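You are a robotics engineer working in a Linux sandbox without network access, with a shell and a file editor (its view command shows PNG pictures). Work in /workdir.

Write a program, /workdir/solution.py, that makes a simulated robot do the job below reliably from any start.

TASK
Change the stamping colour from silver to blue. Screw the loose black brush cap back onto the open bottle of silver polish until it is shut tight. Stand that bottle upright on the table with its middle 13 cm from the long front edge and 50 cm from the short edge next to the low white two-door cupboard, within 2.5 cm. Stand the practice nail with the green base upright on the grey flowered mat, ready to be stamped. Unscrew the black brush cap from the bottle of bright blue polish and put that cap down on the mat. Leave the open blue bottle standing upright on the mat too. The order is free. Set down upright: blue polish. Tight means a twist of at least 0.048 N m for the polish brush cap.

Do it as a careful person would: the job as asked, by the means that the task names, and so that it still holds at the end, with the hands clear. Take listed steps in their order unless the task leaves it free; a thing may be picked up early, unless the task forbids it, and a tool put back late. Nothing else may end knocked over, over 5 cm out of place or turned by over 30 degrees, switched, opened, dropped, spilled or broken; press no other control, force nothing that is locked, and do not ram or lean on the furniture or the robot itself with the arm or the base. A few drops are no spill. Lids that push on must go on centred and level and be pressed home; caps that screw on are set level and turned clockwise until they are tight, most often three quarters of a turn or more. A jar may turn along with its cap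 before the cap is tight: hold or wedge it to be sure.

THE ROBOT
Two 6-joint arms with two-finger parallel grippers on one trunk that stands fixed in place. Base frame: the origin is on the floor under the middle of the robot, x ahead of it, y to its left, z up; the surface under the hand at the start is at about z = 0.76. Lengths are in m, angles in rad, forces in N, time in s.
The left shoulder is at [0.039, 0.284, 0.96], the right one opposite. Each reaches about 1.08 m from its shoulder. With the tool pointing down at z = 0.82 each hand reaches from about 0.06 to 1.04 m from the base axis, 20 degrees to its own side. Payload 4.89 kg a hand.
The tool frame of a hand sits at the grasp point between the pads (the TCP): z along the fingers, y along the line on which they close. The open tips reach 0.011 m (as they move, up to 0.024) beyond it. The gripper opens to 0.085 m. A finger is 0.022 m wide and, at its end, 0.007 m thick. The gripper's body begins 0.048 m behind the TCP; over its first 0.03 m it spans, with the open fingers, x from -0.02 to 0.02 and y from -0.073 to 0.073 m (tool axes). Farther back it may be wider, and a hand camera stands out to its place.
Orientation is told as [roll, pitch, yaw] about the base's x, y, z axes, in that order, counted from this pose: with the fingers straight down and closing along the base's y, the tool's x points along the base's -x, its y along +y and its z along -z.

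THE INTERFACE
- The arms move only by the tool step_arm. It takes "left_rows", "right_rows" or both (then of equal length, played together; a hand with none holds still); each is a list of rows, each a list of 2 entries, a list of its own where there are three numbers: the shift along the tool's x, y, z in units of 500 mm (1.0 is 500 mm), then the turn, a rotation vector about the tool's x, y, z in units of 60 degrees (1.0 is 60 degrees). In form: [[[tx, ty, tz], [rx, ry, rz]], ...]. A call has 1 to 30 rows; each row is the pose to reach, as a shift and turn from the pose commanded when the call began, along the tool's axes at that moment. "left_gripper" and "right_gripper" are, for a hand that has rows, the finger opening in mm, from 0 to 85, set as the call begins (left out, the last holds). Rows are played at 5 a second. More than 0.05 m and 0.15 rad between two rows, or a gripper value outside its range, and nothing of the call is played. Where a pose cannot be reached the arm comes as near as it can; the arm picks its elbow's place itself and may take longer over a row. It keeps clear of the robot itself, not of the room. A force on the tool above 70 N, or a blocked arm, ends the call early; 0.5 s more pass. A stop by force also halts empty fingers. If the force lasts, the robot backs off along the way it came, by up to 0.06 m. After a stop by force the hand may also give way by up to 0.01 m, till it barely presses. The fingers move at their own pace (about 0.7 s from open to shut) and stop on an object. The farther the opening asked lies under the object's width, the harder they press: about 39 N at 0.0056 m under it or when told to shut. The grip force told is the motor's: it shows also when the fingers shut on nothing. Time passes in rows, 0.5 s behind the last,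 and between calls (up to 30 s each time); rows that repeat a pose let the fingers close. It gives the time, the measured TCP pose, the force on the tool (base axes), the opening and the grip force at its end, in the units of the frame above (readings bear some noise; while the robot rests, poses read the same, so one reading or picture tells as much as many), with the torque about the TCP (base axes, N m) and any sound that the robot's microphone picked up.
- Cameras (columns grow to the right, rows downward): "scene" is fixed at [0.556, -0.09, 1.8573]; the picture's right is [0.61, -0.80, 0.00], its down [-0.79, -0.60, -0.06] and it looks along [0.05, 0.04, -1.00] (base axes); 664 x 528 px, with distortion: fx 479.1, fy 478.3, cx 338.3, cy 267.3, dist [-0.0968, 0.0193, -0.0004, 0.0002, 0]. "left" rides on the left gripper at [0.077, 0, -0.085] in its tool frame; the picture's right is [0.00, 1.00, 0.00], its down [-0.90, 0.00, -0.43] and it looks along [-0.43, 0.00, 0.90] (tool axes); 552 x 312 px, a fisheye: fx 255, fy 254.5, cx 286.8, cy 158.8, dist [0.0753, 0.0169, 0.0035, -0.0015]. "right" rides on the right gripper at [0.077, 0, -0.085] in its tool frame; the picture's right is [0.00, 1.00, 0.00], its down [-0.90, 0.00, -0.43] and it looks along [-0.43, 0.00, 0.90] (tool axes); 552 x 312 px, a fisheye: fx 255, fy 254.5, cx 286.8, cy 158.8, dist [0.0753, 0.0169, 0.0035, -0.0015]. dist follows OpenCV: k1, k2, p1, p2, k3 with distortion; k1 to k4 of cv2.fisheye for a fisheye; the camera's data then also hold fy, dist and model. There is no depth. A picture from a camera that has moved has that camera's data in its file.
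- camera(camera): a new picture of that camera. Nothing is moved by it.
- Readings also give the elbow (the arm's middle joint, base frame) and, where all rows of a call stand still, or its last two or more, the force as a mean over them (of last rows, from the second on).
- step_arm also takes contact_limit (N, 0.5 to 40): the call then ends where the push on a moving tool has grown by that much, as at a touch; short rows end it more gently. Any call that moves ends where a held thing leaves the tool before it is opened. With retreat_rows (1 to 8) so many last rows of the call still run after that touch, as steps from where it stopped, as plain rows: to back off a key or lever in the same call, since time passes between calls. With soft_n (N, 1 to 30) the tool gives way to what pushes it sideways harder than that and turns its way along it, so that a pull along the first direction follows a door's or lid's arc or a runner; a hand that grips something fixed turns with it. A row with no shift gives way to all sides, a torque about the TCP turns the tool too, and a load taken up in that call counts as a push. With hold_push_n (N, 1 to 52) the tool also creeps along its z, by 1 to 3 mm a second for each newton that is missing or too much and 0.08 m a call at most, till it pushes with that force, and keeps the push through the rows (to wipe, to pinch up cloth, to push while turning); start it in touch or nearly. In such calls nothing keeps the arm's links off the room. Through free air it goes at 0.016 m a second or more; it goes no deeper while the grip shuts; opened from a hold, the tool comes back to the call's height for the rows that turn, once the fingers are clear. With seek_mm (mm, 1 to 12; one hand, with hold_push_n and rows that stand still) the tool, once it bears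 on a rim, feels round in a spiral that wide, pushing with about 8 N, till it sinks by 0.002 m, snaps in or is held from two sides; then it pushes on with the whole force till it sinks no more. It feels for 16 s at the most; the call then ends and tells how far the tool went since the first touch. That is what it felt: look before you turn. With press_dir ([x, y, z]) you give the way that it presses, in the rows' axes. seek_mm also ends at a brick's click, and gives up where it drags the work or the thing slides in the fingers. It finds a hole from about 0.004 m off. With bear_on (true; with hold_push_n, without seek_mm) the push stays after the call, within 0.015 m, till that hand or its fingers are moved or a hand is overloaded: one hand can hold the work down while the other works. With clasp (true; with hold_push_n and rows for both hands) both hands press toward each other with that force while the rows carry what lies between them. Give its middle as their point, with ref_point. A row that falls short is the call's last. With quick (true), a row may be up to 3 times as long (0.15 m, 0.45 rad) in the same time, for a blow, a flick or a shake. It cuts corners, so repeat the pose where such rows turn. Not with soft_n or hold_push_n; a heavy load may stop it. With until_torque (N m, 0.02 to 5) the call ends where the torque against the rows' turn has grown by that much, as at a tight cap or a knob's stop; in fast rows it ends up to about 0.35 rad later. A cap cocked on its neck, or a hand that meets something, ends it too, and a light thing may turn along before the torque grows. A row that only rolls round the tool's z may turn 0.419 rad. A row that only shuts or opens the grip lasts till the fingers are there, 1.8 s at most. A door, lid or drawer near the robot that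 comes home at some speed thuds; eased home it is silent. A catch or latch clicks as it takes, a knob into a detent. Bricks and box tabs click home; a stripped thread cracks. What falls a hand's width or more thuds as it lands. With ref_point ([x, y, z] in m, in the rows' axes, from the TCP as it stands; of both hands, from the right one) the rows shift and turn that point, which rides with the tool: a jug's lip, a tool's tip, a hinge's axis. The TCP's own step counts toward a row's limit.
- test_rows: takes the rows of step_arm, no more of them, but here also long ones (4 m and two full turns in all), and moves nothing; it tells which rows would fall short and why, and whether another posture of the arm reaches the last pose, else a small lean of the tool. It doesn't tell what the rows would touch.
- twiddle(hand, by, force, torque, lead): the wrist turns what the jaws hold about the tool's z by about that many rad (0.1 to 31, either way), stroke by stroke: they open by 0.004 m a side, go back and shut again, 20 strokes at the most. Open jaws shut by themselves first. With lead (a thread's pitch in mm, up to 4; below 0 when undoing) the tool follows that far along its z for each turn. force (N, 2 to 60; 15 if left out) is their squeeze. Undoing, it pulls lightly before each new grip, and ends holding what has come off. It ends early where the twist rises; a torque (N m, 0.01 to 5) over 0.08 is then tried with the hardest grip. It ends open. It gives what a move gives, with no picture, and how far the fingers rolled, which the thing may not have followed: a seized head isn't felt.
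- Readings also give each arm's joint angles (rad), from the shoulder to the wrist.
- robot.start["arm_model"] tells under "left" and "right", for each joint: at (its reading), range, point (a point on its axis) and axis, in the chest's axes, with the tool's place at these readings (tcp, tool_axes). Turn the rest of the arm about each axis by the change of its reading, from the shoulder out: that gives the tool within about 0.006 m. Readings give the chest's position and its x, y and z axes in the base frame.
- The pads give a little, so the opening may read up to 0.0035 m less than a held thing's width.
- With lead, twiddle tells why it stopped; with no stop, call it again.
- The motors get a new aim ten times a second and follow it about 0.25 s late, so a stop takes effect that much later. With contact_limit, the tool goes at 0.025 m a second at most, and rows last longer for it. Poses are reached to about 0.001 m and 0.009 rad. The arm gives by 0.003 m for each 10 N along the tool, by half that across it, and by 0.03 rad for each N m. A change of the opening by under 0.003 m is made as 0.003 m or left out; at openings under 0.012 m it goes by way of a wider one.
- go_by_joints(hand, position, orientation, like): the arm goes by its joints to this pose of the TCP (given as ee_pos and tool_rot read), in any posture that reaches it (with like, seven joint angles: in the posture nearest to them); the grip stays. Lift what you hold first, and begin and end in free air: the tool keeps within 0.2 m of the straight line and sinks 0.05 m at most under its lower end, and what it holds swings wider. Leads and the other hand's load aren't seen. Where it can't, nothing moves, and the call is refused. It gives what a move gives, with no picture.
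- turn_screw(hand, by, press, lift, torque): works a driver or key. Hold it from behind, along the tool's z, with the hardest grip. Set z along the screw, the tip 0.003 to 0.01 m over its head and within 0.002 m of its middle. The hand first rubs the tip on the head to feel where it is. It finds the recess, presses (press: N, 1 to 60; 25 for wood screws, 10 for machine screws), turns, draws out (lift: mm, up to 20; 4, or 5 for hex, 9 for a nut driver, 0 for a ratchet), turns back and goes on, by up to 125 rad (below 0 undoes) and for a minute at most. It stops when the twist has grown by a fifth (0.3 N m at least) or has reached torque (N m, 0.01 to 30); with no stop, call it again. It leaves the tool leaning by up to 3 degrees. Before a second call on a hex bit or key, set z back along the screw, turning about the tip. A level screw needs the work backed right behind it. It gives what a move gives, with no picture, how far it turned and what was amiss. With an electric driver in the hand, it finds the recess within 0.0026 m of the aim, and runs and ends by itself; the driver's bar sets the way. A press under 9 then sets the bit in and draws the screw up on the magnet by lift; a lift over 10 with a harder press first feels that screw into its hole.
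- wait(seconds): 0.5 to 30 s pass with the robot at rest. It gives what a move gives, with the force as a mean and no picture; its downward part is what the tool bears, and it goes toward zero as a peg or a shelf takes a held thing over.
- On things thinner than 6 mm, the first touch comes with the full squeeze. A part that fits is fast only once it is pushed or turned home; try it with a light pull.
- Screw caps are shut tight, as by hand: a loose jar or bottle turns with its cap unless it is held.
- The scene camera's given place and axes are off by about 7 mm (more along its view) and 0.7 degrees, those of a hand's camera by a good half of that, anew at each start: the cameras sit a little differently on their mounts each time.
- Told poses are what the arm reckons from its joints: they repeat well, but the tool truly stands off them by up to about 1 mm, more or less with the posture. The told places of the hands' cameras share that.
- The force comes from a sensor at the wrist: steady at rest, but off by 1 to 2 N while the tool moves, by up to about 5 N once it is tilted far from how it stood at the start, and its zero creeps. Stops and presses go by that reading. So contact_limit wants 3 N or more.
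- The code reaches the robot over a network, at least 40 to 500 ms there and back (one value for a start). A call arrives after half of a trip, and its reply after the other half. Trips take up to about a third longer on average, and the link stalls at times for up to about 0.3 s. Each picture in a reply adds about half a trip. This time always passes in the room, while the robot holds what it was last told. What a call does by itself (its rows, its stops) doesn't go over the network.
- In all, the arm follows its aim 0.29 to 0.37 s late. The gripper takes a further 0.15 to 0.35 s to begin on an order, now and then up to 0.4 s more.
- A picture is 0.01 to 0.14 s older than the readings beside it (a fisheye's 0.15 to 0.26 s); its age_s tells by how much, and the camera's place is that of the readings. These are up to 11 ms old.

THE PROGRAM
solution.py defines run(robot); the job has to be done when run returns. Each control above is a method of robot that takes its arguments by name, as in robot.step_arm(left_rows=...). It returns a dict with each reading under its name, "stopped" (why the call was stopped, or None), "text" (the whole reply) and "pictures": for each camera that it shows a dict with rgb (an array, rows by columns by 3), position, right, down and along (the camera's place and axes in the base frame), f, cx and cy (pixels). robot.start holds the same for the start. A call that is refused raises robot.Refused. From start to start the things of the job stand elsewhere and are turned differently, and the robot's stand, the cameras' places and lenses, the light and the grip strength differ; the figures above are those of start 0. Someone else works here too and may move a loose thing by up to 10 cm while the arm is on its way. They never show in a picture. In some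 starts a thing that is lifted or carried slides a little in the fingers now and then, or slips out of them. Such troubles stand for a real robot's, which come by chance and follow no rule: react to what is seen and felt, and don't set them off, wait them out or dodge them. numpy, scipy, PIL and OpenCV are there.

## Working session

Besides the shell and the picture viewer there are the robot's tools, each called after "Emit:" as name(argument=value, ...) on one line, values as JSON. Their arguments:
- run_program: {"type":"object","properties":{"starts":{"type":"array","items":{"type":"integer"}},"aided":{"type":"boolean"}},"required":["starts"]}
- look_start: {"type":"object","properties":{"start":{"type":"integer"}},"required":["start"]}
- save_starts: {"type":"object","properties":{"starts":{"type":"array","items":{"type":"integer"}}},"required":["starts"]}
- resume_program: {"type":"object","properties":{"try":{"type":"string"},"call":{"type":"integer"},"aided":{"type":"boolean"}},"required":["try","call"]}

Start 0 reads:
time: 0.0
left_ee_pos: [0.6369, 0.1968, 1.0736]
left_tool_rot: [0.0, 0.0, 0.0]
left_wrist_force: [0.0, 0.0, 0.0]
left_wrist_torque: [0.0, 0.0, 0.0]
left_width: 0.0853
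left_grasp_force: 0.1
left_joint angles: [0.15, 0.276, 0.0, 1.431, 1.707, 1.571, 0.15]
left_elbow: [0.1731, 0.3959, 1.3691]
right_ee_pos: [0.6618, -0.2762, 1.0341]
right_tool_rot: [0.0, 0.0, 0.0]
right_wrist_force: [0.0, 0.0, 0.0]
right_wrist_torque: [0.0, 0.0, 0.0]
right_width: 0.0853
right_grasp_force: 0.1
right_joint angles: [0.017, 0.293, 0.0, 1.511, 1.805, 1.571, 0.017]
right_elbow: [0.1821, -0.411, 1.367]
chest position: [0.0, 0.0001, 0.9599]
chest axes: [[1.0, -0.0002, 0.0], [0.0002, 1.0, 0.0], [0.0, 0.0, 1.0]]
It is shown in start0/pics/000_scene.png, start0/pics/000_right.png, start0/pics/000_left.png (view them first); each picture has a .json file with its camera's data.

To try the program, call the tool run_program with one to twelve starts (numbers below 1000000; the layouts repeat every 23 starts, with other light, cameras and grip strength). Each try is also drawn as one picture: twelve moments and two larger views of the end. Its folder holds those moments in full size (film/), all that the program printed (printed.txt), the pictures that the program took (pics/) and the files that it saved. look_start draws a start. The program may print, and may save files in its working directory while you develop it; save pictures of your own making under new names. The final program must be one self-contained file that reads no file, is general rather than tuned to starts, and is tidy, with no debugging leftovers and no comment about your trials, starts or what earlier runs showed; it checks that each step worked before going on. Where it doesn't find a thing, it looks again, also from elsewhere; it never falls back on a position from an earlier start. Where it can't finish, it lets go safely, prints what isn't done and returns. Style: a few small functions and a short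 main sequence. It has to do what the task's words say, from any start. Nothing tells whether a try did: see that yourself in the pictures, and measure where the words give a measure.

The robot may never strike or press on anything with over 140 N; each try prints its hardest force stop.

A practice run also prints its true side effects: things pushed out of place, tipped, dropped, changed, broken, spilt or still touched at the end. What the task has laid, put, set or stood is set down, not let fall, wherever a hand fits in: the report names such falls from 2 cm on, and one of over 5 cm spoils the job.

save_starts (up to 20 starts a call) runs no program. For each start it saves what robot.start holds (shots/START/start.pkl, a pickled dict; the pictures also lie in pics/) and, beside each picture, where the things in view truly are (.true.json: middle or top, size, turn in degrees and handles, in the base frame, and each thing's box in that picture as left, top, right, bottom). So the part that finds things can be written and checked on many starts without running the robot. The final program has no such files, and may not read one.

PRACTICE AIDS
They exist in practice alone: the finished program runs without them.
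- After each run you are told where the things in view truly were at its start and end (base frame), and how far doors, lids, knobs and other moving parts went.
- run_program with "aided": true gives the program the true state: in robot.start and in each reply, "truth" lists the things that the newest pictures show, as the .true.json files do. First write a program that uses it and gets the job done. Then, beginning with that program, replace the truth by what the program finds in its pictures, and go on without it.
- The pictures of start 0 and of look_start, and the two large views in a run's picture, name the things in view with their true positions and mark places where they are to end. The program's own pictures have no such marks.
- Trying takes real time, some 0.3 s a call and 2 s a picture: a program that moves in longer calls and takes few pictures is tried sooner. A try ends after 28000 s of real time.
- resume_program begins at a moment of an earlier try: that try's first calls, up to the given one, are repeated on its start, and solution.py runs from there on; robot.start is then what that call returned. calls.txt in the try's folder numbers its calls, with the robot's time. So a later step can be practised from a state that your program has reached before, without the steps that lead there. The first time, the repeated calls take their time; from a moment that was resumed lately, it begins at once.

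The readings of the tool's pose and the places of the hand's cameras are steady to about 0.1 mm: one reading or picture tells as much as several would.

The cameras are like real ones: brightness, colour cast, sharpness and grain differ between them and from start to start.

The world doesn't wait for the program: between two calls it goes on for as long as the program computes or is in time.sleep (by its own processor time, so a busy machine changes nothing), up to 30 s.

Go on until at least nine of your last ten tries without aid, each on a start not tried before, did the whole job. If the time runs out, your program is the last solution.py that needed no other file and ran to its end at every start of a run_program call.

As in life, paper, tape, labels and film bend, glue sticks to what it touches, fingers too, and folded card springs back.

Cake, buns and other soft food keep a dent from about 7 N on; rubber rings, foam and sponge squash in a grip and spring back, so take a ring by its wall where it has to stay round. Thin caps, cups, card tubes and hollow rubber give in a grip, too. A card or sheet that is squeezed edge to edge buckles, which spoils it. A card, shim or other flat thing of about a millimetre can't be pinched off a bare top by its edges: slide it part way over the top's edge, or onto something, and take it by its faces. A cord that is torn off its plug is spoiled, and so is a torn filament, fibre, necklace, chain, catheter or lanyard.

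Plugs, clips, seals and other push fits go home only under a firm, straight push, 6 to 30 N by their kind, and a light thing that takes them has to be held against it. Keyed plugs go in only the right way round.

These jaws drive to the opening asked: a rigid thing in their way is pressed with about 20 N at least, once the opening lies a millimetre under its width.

```bash
cd /workdir; ls -laR . | head -50; cat start0/pics/*.json; nproc; free -g; python3 -c "import cv2, numpy, scipy, sys; print(cv2.__version__, numpy.__version__, scipy.__version__, sys.version)"
```

```text
.:
total 16
drwxr-xr-x  4 agent agent 4096 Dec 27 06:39 .
drwxr-xr-x 22 root  root  4096 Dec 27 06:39 ..
drwxr-xr-x  2 agent agent 4096 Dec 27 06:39 pics
drwxr-xr-x  3 agent agent 4096 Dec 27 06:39 start0

./pics:
total 8
drwxr-xr-x 2 agent agent 4096 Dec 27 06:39 .
drwxr-xr-x 4 agent agent 4096 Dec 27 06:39 ..

./start0:
total 12
drwxr-xr-x 3 agent agent 4096 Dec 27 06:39 .
drwxr-xr-x 4 agent agent 4096 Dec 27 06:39 ..
drwxr-xr-x 2 agent agent 4096 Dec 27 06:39 pics

./start0/pics:
total 1056
drwxr-xr-x 2 agent agent   4096 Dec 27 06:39 .
drwxr-xr-x 3 agent agent   4096 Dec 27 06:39 ..
-rw-r--r-- 1 agent agent    271 Jan  1  1970 000_left.json
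-rw-r--r-- 1 agent agent 271862 Jan  1  1970 000_left.png
-rw-r--r-- 1 agent agent    271 Jan  1  1970 000_right.json
-rw-r--r-- 1 agent agent 288542 Jan  1  1970 000_right.png
-rw-r--r-- 1 agent agent    274 Jan  1  1970 000_scene.json
-rw-r--r-- 1 agent agent 492715 Jan  1  1970 000_scene.png
{"position": [0.5609, 0.1971, 1.1578], "right": [-0.0005, 1.0, 0.0004], "down": [0.9023, 0.0003, 0.4311], "along": [0.4311, 0.0006, -0.9023], "f": 255.0, "cx": 286.8, "cy": 158.8, "fy": 254.5, "dist": [0.0753, 0.0169, 0.0035, -0.0015], "model": "fisheye", "age_s": 0.205}{"position": [0.5851, -0.2755, 1.1191], "right": [-0.0001, 1.0, -0.0001], "down": [0.9022, 0.0002, 0.4314], "along": [0.4314, -0.0, -0.9022], "f": 255.0, "cx": 286.8, "cy": 158.8, "fy": 254.5, "dist": [0.0753, 0.0169, 0.0035, -0.0015], "model": "fisheye", "age_s": 0.208}{"position": [0.556, -0.09, 1.8573], "right": [0.606, -0.7955, 0.0], "down": [-0.7939, -0.6048, -0.0621], "along": [0.0494, 0.0376, -0.9981], "f": 479.1, "cx": 338.3, "cy": 267.3, "fy": 478.3, "dist": [-0.0968, 0.0193, -0.0004, 0.0002, 0], "model": "radial", "age_s": 0.116}2
               total        used        free      shared  buff/cache   available
Mem:               3           0           3           0           0           3
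Swap:              0           0           0
4.12.0 2.3.5 1.16.1 3.13.15 (main, Aug  5 2026, 12:25:43) [GCC 15.3.0]
```

View /workdir/start0/pics/000_scene.png

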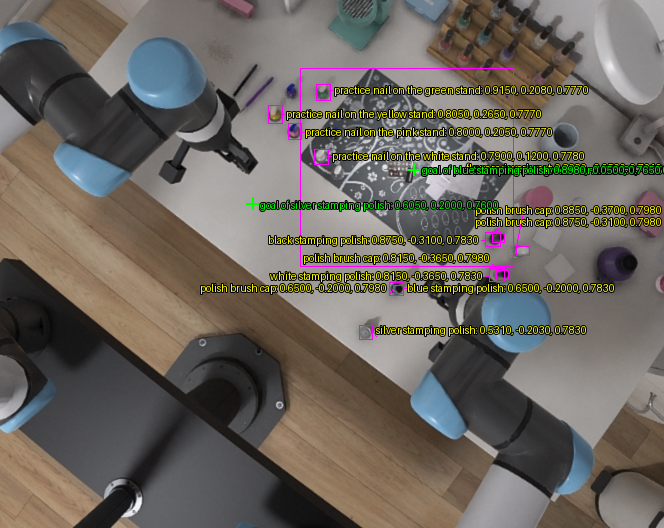

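View /workdir/start0/pics/000_right.png

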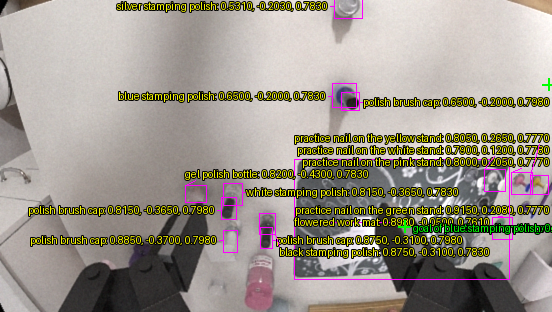

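View /workdir/start0/pics/000_left.png

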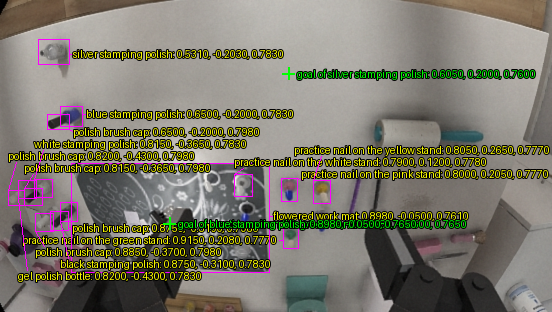

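Emit:
save_starts(starts=[0,1,2,3,4,5,6,7,8,9,10,11])

```text
shots/0: start.pkl, pics/000_scene.true.json, pics/000_right.true.json, pics/000_left.true.json
shots/1: start.pkl, pics/000_scene.true.json, pics/000_right.true.json, pics/000_left.true.json
shots/2: start.pkl, pics/000_scene.true.json, pics/000_right.true.json, pics/000_left.true.json
shots/3: start.pkl, pics/000_scene.true.json, pics/000_right.true.json, pics/000_left.true.json
shots/4: start.pkl, pics/000_scene.true.json, pics/000_right.true.json, pics/000_left.true.json
shots/5: start.pkl, pics/000_scene.true.json, pics/000_right.true.json, pics/000_left.true.json
shots/6: start.pkl, pics/000_scene.true.json, pics/000_right.true.json, pics/000_left.true.json
shots/7: start.pkl, pics/000_scene.true.json, pics/000_right.true.json, pics/000_left.true.json
shots/8: start.pkl, pics/000_scene.true.json, pics/000_right.true.json, pics/000_left.true.json
shots/9: start.pkl, pics/000_scene.true.json, pics/000_right.true.json, pics/000_left.true.json
shots/10: start.pkl, pics/000_scene.true.json, pics/000_right.true.json, pics/000_left.true.json
shots/11: start.pkl, pics/000_scene.true.json, pics/000_right.true.json, pics/000_left.true.json
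```

```bash
cd /workdir; ls -R shots/0; cat shots/0/pics/000_scene.true.json; echo; python3 -c "
import pickle
d=pickle.load(open('shots/0/start.pkl','rb'))
for k,v in d.items():
    if k=='pictures':
        for c,p in v.items(): print(c,{a:(b if a!='rgb' else b.shape) for a,b in p.items()})
    else: print(k,repr(v))
"
```

```text
shots/0:
pics
start.pkl

shots/0/pics:
000_left.json
000_left.png
000_left.true.json
000_right.json
000_right.png
000_right.true.json
000_scene.json
000_scene.png
000_scene.true.json
{"time_s": 0.0, "things": [{"name": "silver stamping polish", "centre": [0.531, -0.203, 0.783], "size": [0.028, 0.028, 0.047], "yaw": -151.0, "tilt": 0, "foot_top_z": [0.76, 0.807], "box": [359, 325, 372, 339]}, {"name": "table front strip", "top": [0.605, -0.05, 0.76], "size": [1.2, 0.24], "yaw": -90.0}, {"name": "practice nail on the green stand", "centre": [0.915, 0.208, 0.777], "size": [0.032, 0.032, 0.033], "yaw": -90.0, "tilt": 0, "foot_top_z": [0.76, 0.793], "box": [316, 84, 330, 100]}, {"name": "flowered work mat", "centre": [0.898, -0.05, 0.761], "size": [0.42, 0.285, 0.001], "yaw": -90.0, "tilt": 0, "foot_top_z": [0.76, 0.761], "box": [300, 68, 513, 266]}, {"name": "blue stamping polish", "centre": [0.65, -0.2, 0.783], "size": [0.028, 0.028, 0.047], "yaw": -90.0, "tilt": 0, "foot_top_z": [0.76, 0.807], "box": [389, 282, 403, 295]}, {"name": "polish brush cap", "centre": [0.65, -0.2, 0.798], "size": [0.016, 0.016, 0.061], "yaw": -90.0, "tilt": 0, "foot_top_z": [0.767, 0.828], "box": [393, 285, 403, 293]}, {"name": "polish brush cap", "centre": [0.815, -0.365, 0.798], "size": [0.016, 0.016, 0.061], "yaw": -101.0, "tilt": 0, "foot_top_z": [0.767, 0.828], "box": [496, 270, 508, 279]}, {"name": "polish brush cap", "centre": [0.875, -0.31, 0.798], "size": [0.016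, 0.016, 0.061], "yaw": -87.0, "tilt": 0, "foot_top_z": [0.767, 0.828], "box": [492, 233, 504, 242]}, {"name": "polish brush cap", "centre": [0.82, -0.43, 0.798], "size": [0.016, 0.016, 0.061], "yaw": -59.0, "tilt": 0, "foot_top_z": [0.767, 0.828]}, {"name": "white stamping polish", "centre": [0.815, -0.365, 0.783], "size": [0.028, 0.028, 0.047], "yaw": -101.0, "tilt": 0, "foot_top_z": [0.76, 0.807], "box": [489, 268, 504, 281]}, {"name": "polish brush cap", "centre": [0.885, -0.37, 0.798], "size": [0.016, 0.016, 0.061], "yaw": -73.0, "tilt": 0, "foot_top_z": [0.767, 0.828], "box": [516, 246, 529, 255]}, {"name": "black stamping polish", "centre": [0.875, -0.31, 0.783], "size": [0.028, 0.028, 0.047], "yaw": -87.0, "tilt": 0, "foot_top_z": [0.76, 0.807], "box": [485, 232, 500, 246]}, {"name": "gel polish bottle", "centre": [0.82, -0.43, 0.783], "size": [0.028, 0.028, 0.047], "yaw": -59.0, "tilt": 0, "foot_top_z": [0.76, 0.807]}, {"name": "practice nail on the pink stand", "centre": [0.8, 0.205, 0.777], "size": [0.032, 0.032, 0.033], "yaw": -86.0, "tilt": 0, "foot_top_z": [0.76, 0.793], "box": [288, 123, 301, 139]}, {"name": "practice nail on the white stand", "centre": [0.79, 0.12, 0.778], "size": [0.032, 0.032, 0.033], "yaw": -95.0, "tilt": 0, "foot_top_z": [0.761, 0.795], "box": [314, 149, 328, 164]}, {"name": "practice nail on the yellow stand", "centre": [0.805, 0.265, 0.777], "size": [0.032, 0.032, 0.033], "yaw": -68.0, "tilt": 0, "foot_top_z": [0.76, 0.793], "box": [268, 105, 282, 123]}]}
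stopped None
text 'time: 0.0\nleft_ee_pos: [0.6369, 0.1968, 1.0736]\nleft_tool_rot: [0.0, 0.0, 0.0]\nleft_wrist_force: [0.0, 0.0, 0.0]\nleft_wrist_torque: [0.0, 0.0, 0.0]\nleft_width: 0.0853\nleft_grasp_force: 0.1\nleft_joint angles: [0.15, 0.276, 0.0, 1.431, 1.707, 1.571, 0.15]\nleft_elbow: [0.1731, 0.3959, 1.3691]\nright_ee_pos: [0.6618, -0.2762, 1.0341]\nright_tool_rot: [0.0, 0.0, 0.0]\nright_wrist_force: [0.0, 0.0, 0.0]\nright_wrist_torque: [0.0, 0.0, 0.0]\nright_width: 0.0853\nright_grasp_force: 0.1\nright_joint angles: [0.017, 0.293, 0.0, 1.511, 1.805, 1.571, 0.017]\nright_elbow: [0.1821, -0.411, 1.367]\nchest position: [0.0, 0.0001, 0.9599]\nchest axes: [[1.0, -0.0002, 0.0], [0.0002, 1.0, 0.0], [0.0, 0.0, 1.0]]'
time 0.0
left_ee_pos [0.6369, 0.1968, 1.0736]
left_tool_rot [0.0, 0.0, 0.0]
left_wrist_force [0.0, 0.0, 0.0]
left_wrist_torque [0.0, 0.0, 0.0]
left_width 0.0853
left_grasp_force 0.1
left_joint angles [0.15, 0.276, 0.0, 1.431, 1.707, 1.571, 0.15]
left_elbow [0.1731, 0.3959, 1.3691]
right_ee_pos [0.6618, -0.2762, 1.0341]
right_tool_rot [0.0, 0.0, 0.0]
right_wrist_force [0.0, 0.0, 0.0]
right_wrist_torque [0.0, 0.0, 0.0]
right_width 0.0853
right_grasp_force 0.1
right_joint angles [0.017, 0.293, 0.0, 1.511, 1.805, 1.571, 0.017]
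right_elbow [0.1821, -0.411, 1.367]
chest position [0.0, 0.0001, 0.9599]
chest axes [[1.0, -0.0002, 0.0], [0.0002, 1.0, 0.0], [0.0, 0.0, 1.0]]
scene {'position': array([ 0.556 , -0.09  ,  1.8573]), 'right': array([ 0.606 , -0.7955,  0.    ]), 'down': array([-0.7939, -0.6048, -0.0621]), 'along': array([ 0.0494,  0.0376, -0.9981]), 'f': 479.1, 'cx': 338.3, 'cy': 267.3, 'fy': 478.3, 'dist': array([-0.0968,  0.0193, -0.0004,  0.0002,  0.    ]), 'model': 'radial', 'age_s': 0.116, 'rgb': (528, 664, 3)}
right {'position': array([ 0.5851, -0.2755,  1.1191]), 'right': array([-1.e-04,  1.e+00, -1.e-04]), 'down': array([9.022e-01, 2.000e-04, 4.314e-01]), 'along': array([ 0.4314, -0.    , -0.9022]), 'f': 255.0, 'cx': 286.8, 'cy': 158.8, 'fy': 254.5, 'dist': array([ 0.0753,  0.0169,  0.0035, -0.0015]), 'model': 'fisheye', 'age_s': 0.208, 'rgb': (312, 552, 3)}
left {'position': array([0.5609, 0.1971, 1.1578]), 'right': array([-5.e-04,  1.e+00,  4.e-04]), 'down': array([9.023e-01, 3.000e-04, 4.311e-01]), 'along': array([ 4.311e-01,  6.000e-04, -9.023e-01]), 'f': 255.0, 'cx': 286.8, 'cy': 158.8, 'fy': 254.5, 'dist': array([ 0.0753,  0.0169,  0.0035, -0.0015]), 'model': 'fisheye', 'age_s': 0.205, 'rgb': (312, 552, 3)}
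arm_model {'left': {'at': [0.15062, 0.27541, 0.0, 1.43187, 1.70711, 1.57097, 0.1508], 'range': [[-2.96706, 2.96706], [-1.65806, 1.95477], [0.0, 0.0], [0.03491, 2.86234], [-1.15192, 4.76475], [-2.96706, 2.96706], [-3.05433, 3.05433]], 'point': [[0.06, 0.42, 0.0], [0.0393, 0.2836, 0.0], [0.0393, 0.2836, 0.0], [0.1733, 0.3957, 0.409], [0.5572, 0.3374, 0.3556], [0.5381, 0.2119, 0.3556], [0.637, 0.1969, 0.2556]], 'axis': [[0.0, 0.0, -1.0], [0.1501, 0.9887, 0.0], [0.0, 0.0, 0.0], [0.1501, 0.9887, 0.0], [-0.1501, -0.9887, 0.0], [0.9887, -0.1501, -0.0004], [0.0003, -0.0002, 1.0]], 'slides': [False, False, False, False, False, False, False], 'tcp': [0.6369, 0.1969, 0.1135], 'tool_axes': [[-1.0, -0.0002, 0.0003], [-0.0002, 1.0, 0.0002], [-0.0003, 0.0002, -1.0]]}, 'right': {'at': [0.01676, 0.29269, 0.0, 1.51128, 1.80397, 1.57097, 0.01676], 'range': [[-2.96706, 2.96706], [-1.65806, 1.95477], [0.0, 0.0], [0.03491, 2.86234], [-1.15192, 4.76475], [-2.96706, 2.96706], [-3.05433, 3.05433]], 'point': [[0.06, -0.42, 0.0], [0.0577, -0.282, 0.0], [0.0577, -0.282, 0.0], [0.1825, -0.411, 0.4069], [0.5638, -0.4046, 0.3164], [0.5617, -0.2776, 0.3164], [0.6617, -0.276, 0.2164]], 'axis': [[0.0, 0.0, 1.0], [-0.0167, 0.9999, 0.0], [0.0, 0.0, 0.0], [-0.0167, 0.9999, 0.0], [0.0167, -0.9999, 0.0], [-0.9999, -0.0167, -0.0001], [0.0001, -0.0001, -1.0]], 'slides': [False, False, False, False, False, False, False], 'tcp': [0.6617, -0.276, 0.0743], 'tool_axes': [[-1.0, 0.0, -0.0001], [0.0, 1.0, -0.0001], [0.0001, -0.0001, -1.0]]}}
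```

View /workdir/shots/0/pics/000_scene.png

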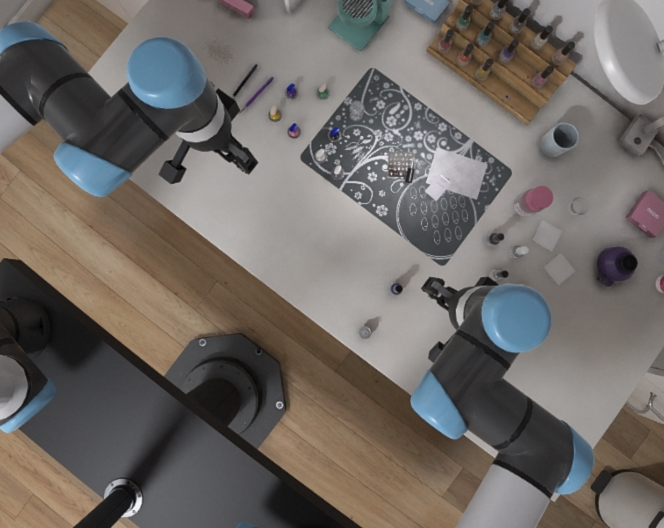

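Emit:
save_starts(starts=[12,13,14,15,16,17,18,19,20,21,22])

```text
shots/12: start.pkl, pics/000_scene.true.json, pics/000_right.true.json, pics/000_left.true.json
shots/13: start.pkl, pics/000_scene.true.json, pics/000_right.true.json, pics/000_left.true.json
shots/14: start.pkl, pics/000_scene.true.json, pics/000_right.true.json, pics/000_left.true.json
shots/15: start.pkl, pics/000_scene.true.json, pics/000_right.true.json, pics/000_left.true.json
shots/16: start.pkl, pics/000_scene.true.json, pics/000_right.true.json, pics/000_left.true.json
shots/17: start.pkl, pics/000_scene.true.json, pics/000_right.true.json, pics/000_left.true.json
shots/18: start.pkl, pics/000_scene.true.json, pics/000_right.true.json, pics/000_left.true.json
shots/19: start.pkl, pics/000_scene.true.json, pics/000_right.true.json, pics/000_left.true.json
shots/20: start.pkl, pics/000_scene.true.json, pics/000_right.true.json, pics/000_left.true.json
shots/21: start.pkl, pics/000_scene.true.json, pics/000_right.true.json, pics/000_left.true.json
shots/22: start.pkl, pics/000_scene.true.json, pics/000_right.true.json, pics/000_left.true.json
```

```bash
cd /workdir; mkdir -p view; python3 -c "
import cv2
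im=cv2.imread('shots/0/pics/000_scene.png')
c=im[40:360,220:600]
cv2.imwrite('view/a.png',cv2.resize(c,None,fx=4,fy=4,interpolation=cv2.INTER_CUBIC))
import numpy as np
a=cv2.imread('shots/0/pics/000_left.png');b=cv2.imread('shots/0/pics/000_right.png')
cv2.imwrite('view/b.png',cv2.resize(np.vstack([a,b]),None,fx=2.5,fy=2.5,interpolation=cv2.INTER_CUBIC))
"; cat shots/0/pics/000_right.true.json; echo; cat shots/0/pics/000_left.true.json
```

```text
{"time_s": 0.0, "things": [{"name": "silver stamping polish", "centre": [0.531, -0.203, 0.783], "size": [0.028, 0.028, 0.047], "yaw": -151.0, "tilt": 0, "foot_top_z": [0.76, 0.807], "box": [334, -9, 362, 18]}, {"name": "table front strip", "top": [0.605, -0.05, 0.76], "size": [1.2, 0.24], "yaw": -90.0}, {"name": "practice nail on the green stand", "centre": [0.915, 0.208, 0.777], "size": [0.032, 0.032, 0.033], "yaw": -90.0, "tilt": 0, "foot_top_z": [0.76, 0.793], "box": [492, 217, 512, 239]}, {"name": "flowered work mat", "centre": [0.898, -0.05, 0.761], "size": [0.42, 0.285, 0.001], "yaw": -90.0, "tilt": 0, "foot_top_z": [0.76, 0.761], "box": [294, 159, 509, 279]}, {"name": "blue stamping polish", "centre": [0.65, -0.2, 0.783], "size": [0.028, 0.028, 0.047], "yaw": -90.0, "tilt": 0, "foot_top_z": [0.76, 0.807], "box": [332, 83, 356, 107]}, {"name": "polish brush cap", "centre": [0.65, -0.2, 0.798], "size": [0.016, 0.016, 0.061], "yaw": -90.0, "tilt": 0, "foot_top_z": [0.767, 0.828], "box": [341, 92, 359, 110]}, {"name": "polish brush cap", "centre": [0.815, -0.365, 0.798], "size": [0.016, 0.016, 0.061], "yaw": -101.0, "tilt": 0, "foot_top_z": [0.767, 0.828], "box": [221, 197, 236, 219]}, {"name": "polish brush cap", "centre": [0.875, -0.31, 0.798], "size": [0.016, 0.016, 0.061], "yaw": -87.0, "tilt": 0, "foot_top_z": [0.767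, 0.828], "box": [260, 227, 272, 248]}, {"name": "polish brush cap", "centre": [0.82, -0.43, 0.798], "size": [0.016, 0.016, 0.061], "yaw": -59.0, "tilt": 0, "foot_top_z": [0.767, 0.828]}, {"name": "white stamping polish", "centre": [0.815, -0.365, 0.783], "size": [0.028, 0.028, 0.047], "yaw": -101.0, "tilt": 0, "foot_top_z": [0.76, 0.807], "box": [223, 183, 242, 205]}, {"name": "polish brush cap", "centre": [0.885, -0.37, 0.798], "size": [0.016, 0.016, 0.061], "yaw": -73.0, "tilt": 0, "foot_top_z": [0.767, 0.828], "box": [223, 230, 237, 252]}, {"name": "black stamping polish", "centre": [0.875, -0.31, 0.783], "size": [0.028, 0.028, 0.047], "yaw": -87.0, "tilt": 0, "foot_top_z": [0.76, 0.807], "box": [259, 213, 275, 234]}, {"name": "gel polish bottle", "centre": [0.82, -0.43, 0.783], "size": [0.028, 0.028, 0.047], "yaw": -59.0, "tilt": 0, "foot_top_z": [0.76, 0.807], "box": [185, 185, 206, 202]}, {"name": "practice nail on the pink stand", "centre": [0.8, 0.205, 0.777], "size": [0.032, 0.032, 0.033], "yaw": -86.0, "tilt": 0, "foot_top_z": [0.76, 0.793], "box": [511, 172, 532, 194]}, {"name": "practice nail on the white stand", "centre": [0.79, 0.12, 0.778], "size": [0.032, 0.032, 0.033], "yaw": -95.0, "tilt": 0, "foot_top_z": [0.761, 0.795], "box": [484, 169, 505, 191]}, {"name": "practice nail on the yellow stand", "centre": [0.805, 0.265, 0.777], "size": [0.032, 0.032, 0.033], "yaw": -68.0, "tilt": 0, "foot_top_z": [0.76, 0.793], "box": [530, 175, 548, 194]}]}
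{"time_s": 0.0, "things": [{"name": "silver stamping polish", "centre": [0.531, -0.203, 0.783], "size": [0.028, 0.028, 0.047], "yaw": -151.0, "tilt": 0, "foot_top_z": [0.76, 0.807], "box": [38, 39, 69, 64]}, {"name": "table front strip", "top": [0.605, -0.05, 0.76], "size": [1.2, 0.24], "yaw": -90.0}, {"name": "practice nail on the green stand", "centre": [0.915, 0.208, 0.777], "size": [0.032, 0.032, 0.033], "yaw": -90.0, "tilt": 0, "foot_top_z": [0.76, 0.793], "box": [283, 227, 298, 248]}, {"name": "flowered work mat", "centre": [0.898, -0.05, 0.761], "size": [0.42, 0.285, 0.001], "yaw": -90.0, "tilt": 0, "foot_top_z": [0.76, 0.761], "box": [71, 163, 269, 272]}, {"name": "blue stamping polish", "centre": [0.65, -0.2, 0.783], "size": [0.028, 0.028, 0.047], "yaw": -90.0, "tilt": 0, "foot_top_z": [0.76, 0.807], "box": [60, 106, 82, 126]}, {"name": "polish brush cap", "centre": [0.65, -0.2, 0.798], "size": [0.016, 0.016, 0.061], "yaw": -90.0, "tilt": 0, "foot_top_z": [0.767, 0.828], "box": [47, 114, 69, 129]}, {"name": "polish brush cap", "centre": [0.815, -0.365, 0.798], "size": [0.016, 0.016, 0.061], "yaw": -101.0, "tilt": 0, "foot_top_z": [0.767, 0.828], "box": [24, 188, 42, 205]}, {"name": "polish brush cap", "centre": [0.875, -0.31, 0.798], "size": [0.016, 0.016, 0.061], "yaw": -87.0, "tilt": 0, "foot_top_z": [0.767, 0.828], "box": [50, 211, 68, 230]}, {"name": "polish brush cap", "centre": [0.82, -0.43, 0.798], "size": [0.016, 0.016, 0.061], "yaw": -59.0, "tilt": 0, "foot_top_z": [0.767, 0.828], "box": [8, 190, 24, 205]}, {"name": "white stamping polish", "centre": [0.815, -0.365, 0.783], "size": [0.028, 0.028, 0.047], "yaw": -101.0, "tilt": 0, "foot_top_z": [0.76, 0.807], "box": [34, 179, 52, 197]}, {"name": "polish brush cap", "centre": [0.885, -0.37, 0.798], "size":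 [0.016, 0.016, 0.061], "yaw": -73.0, "tilt": 0, "foot_top_z": [0.767, 0.828], "box": [35, 213, 53, 231]}, {"name": "black stamping polish", "centre": [0.875, -0.31, 0.783], "size": [0.028, 0.028, 0.047], "yaw": -87.0, "tilt": 0, "foot_top_z": [0.76, 0.807], "box": [60, 202, 77, 221]}, {"name": "gel polish bottle", "centre": [0.82, -0.43, 0.783], "size": [0.028, 0.028, 0.047], "yaw": -59.0, "tilt": 0, "foot_top_z": [0.76, 0.807], "box": [18, 180, 36, 198]}, {"name": "practice nail on the pink stand", "centre": [0.8, 0.205, 0.777], "size": [0.032, 0.032, 0.033], "yaw": -86.0, "tilt": 0, "foot_top_z": [0.76, 0.793], "box": [281, 178, 297, 201]}, {"name": "practice nail on the white stand", "centre": [0.79, 0.12, 0.778], "size": [0.032, 0.032, 0.033], "yaw": -95.0, "tilt": 0, "foot_top_z": [0.761, 0.795], "box": [234, 174, 252, 196]}, {"name": "practice nail on the yellow stand", "centre": [0.805, 0.265, 0.777], "size": [0.032, 0.032, 0.033], "yaw": -68.0, "tilt": 0, "foot_top_z": [0.76, 0.793], "box": [313, 180, 330, 203]}]}
```

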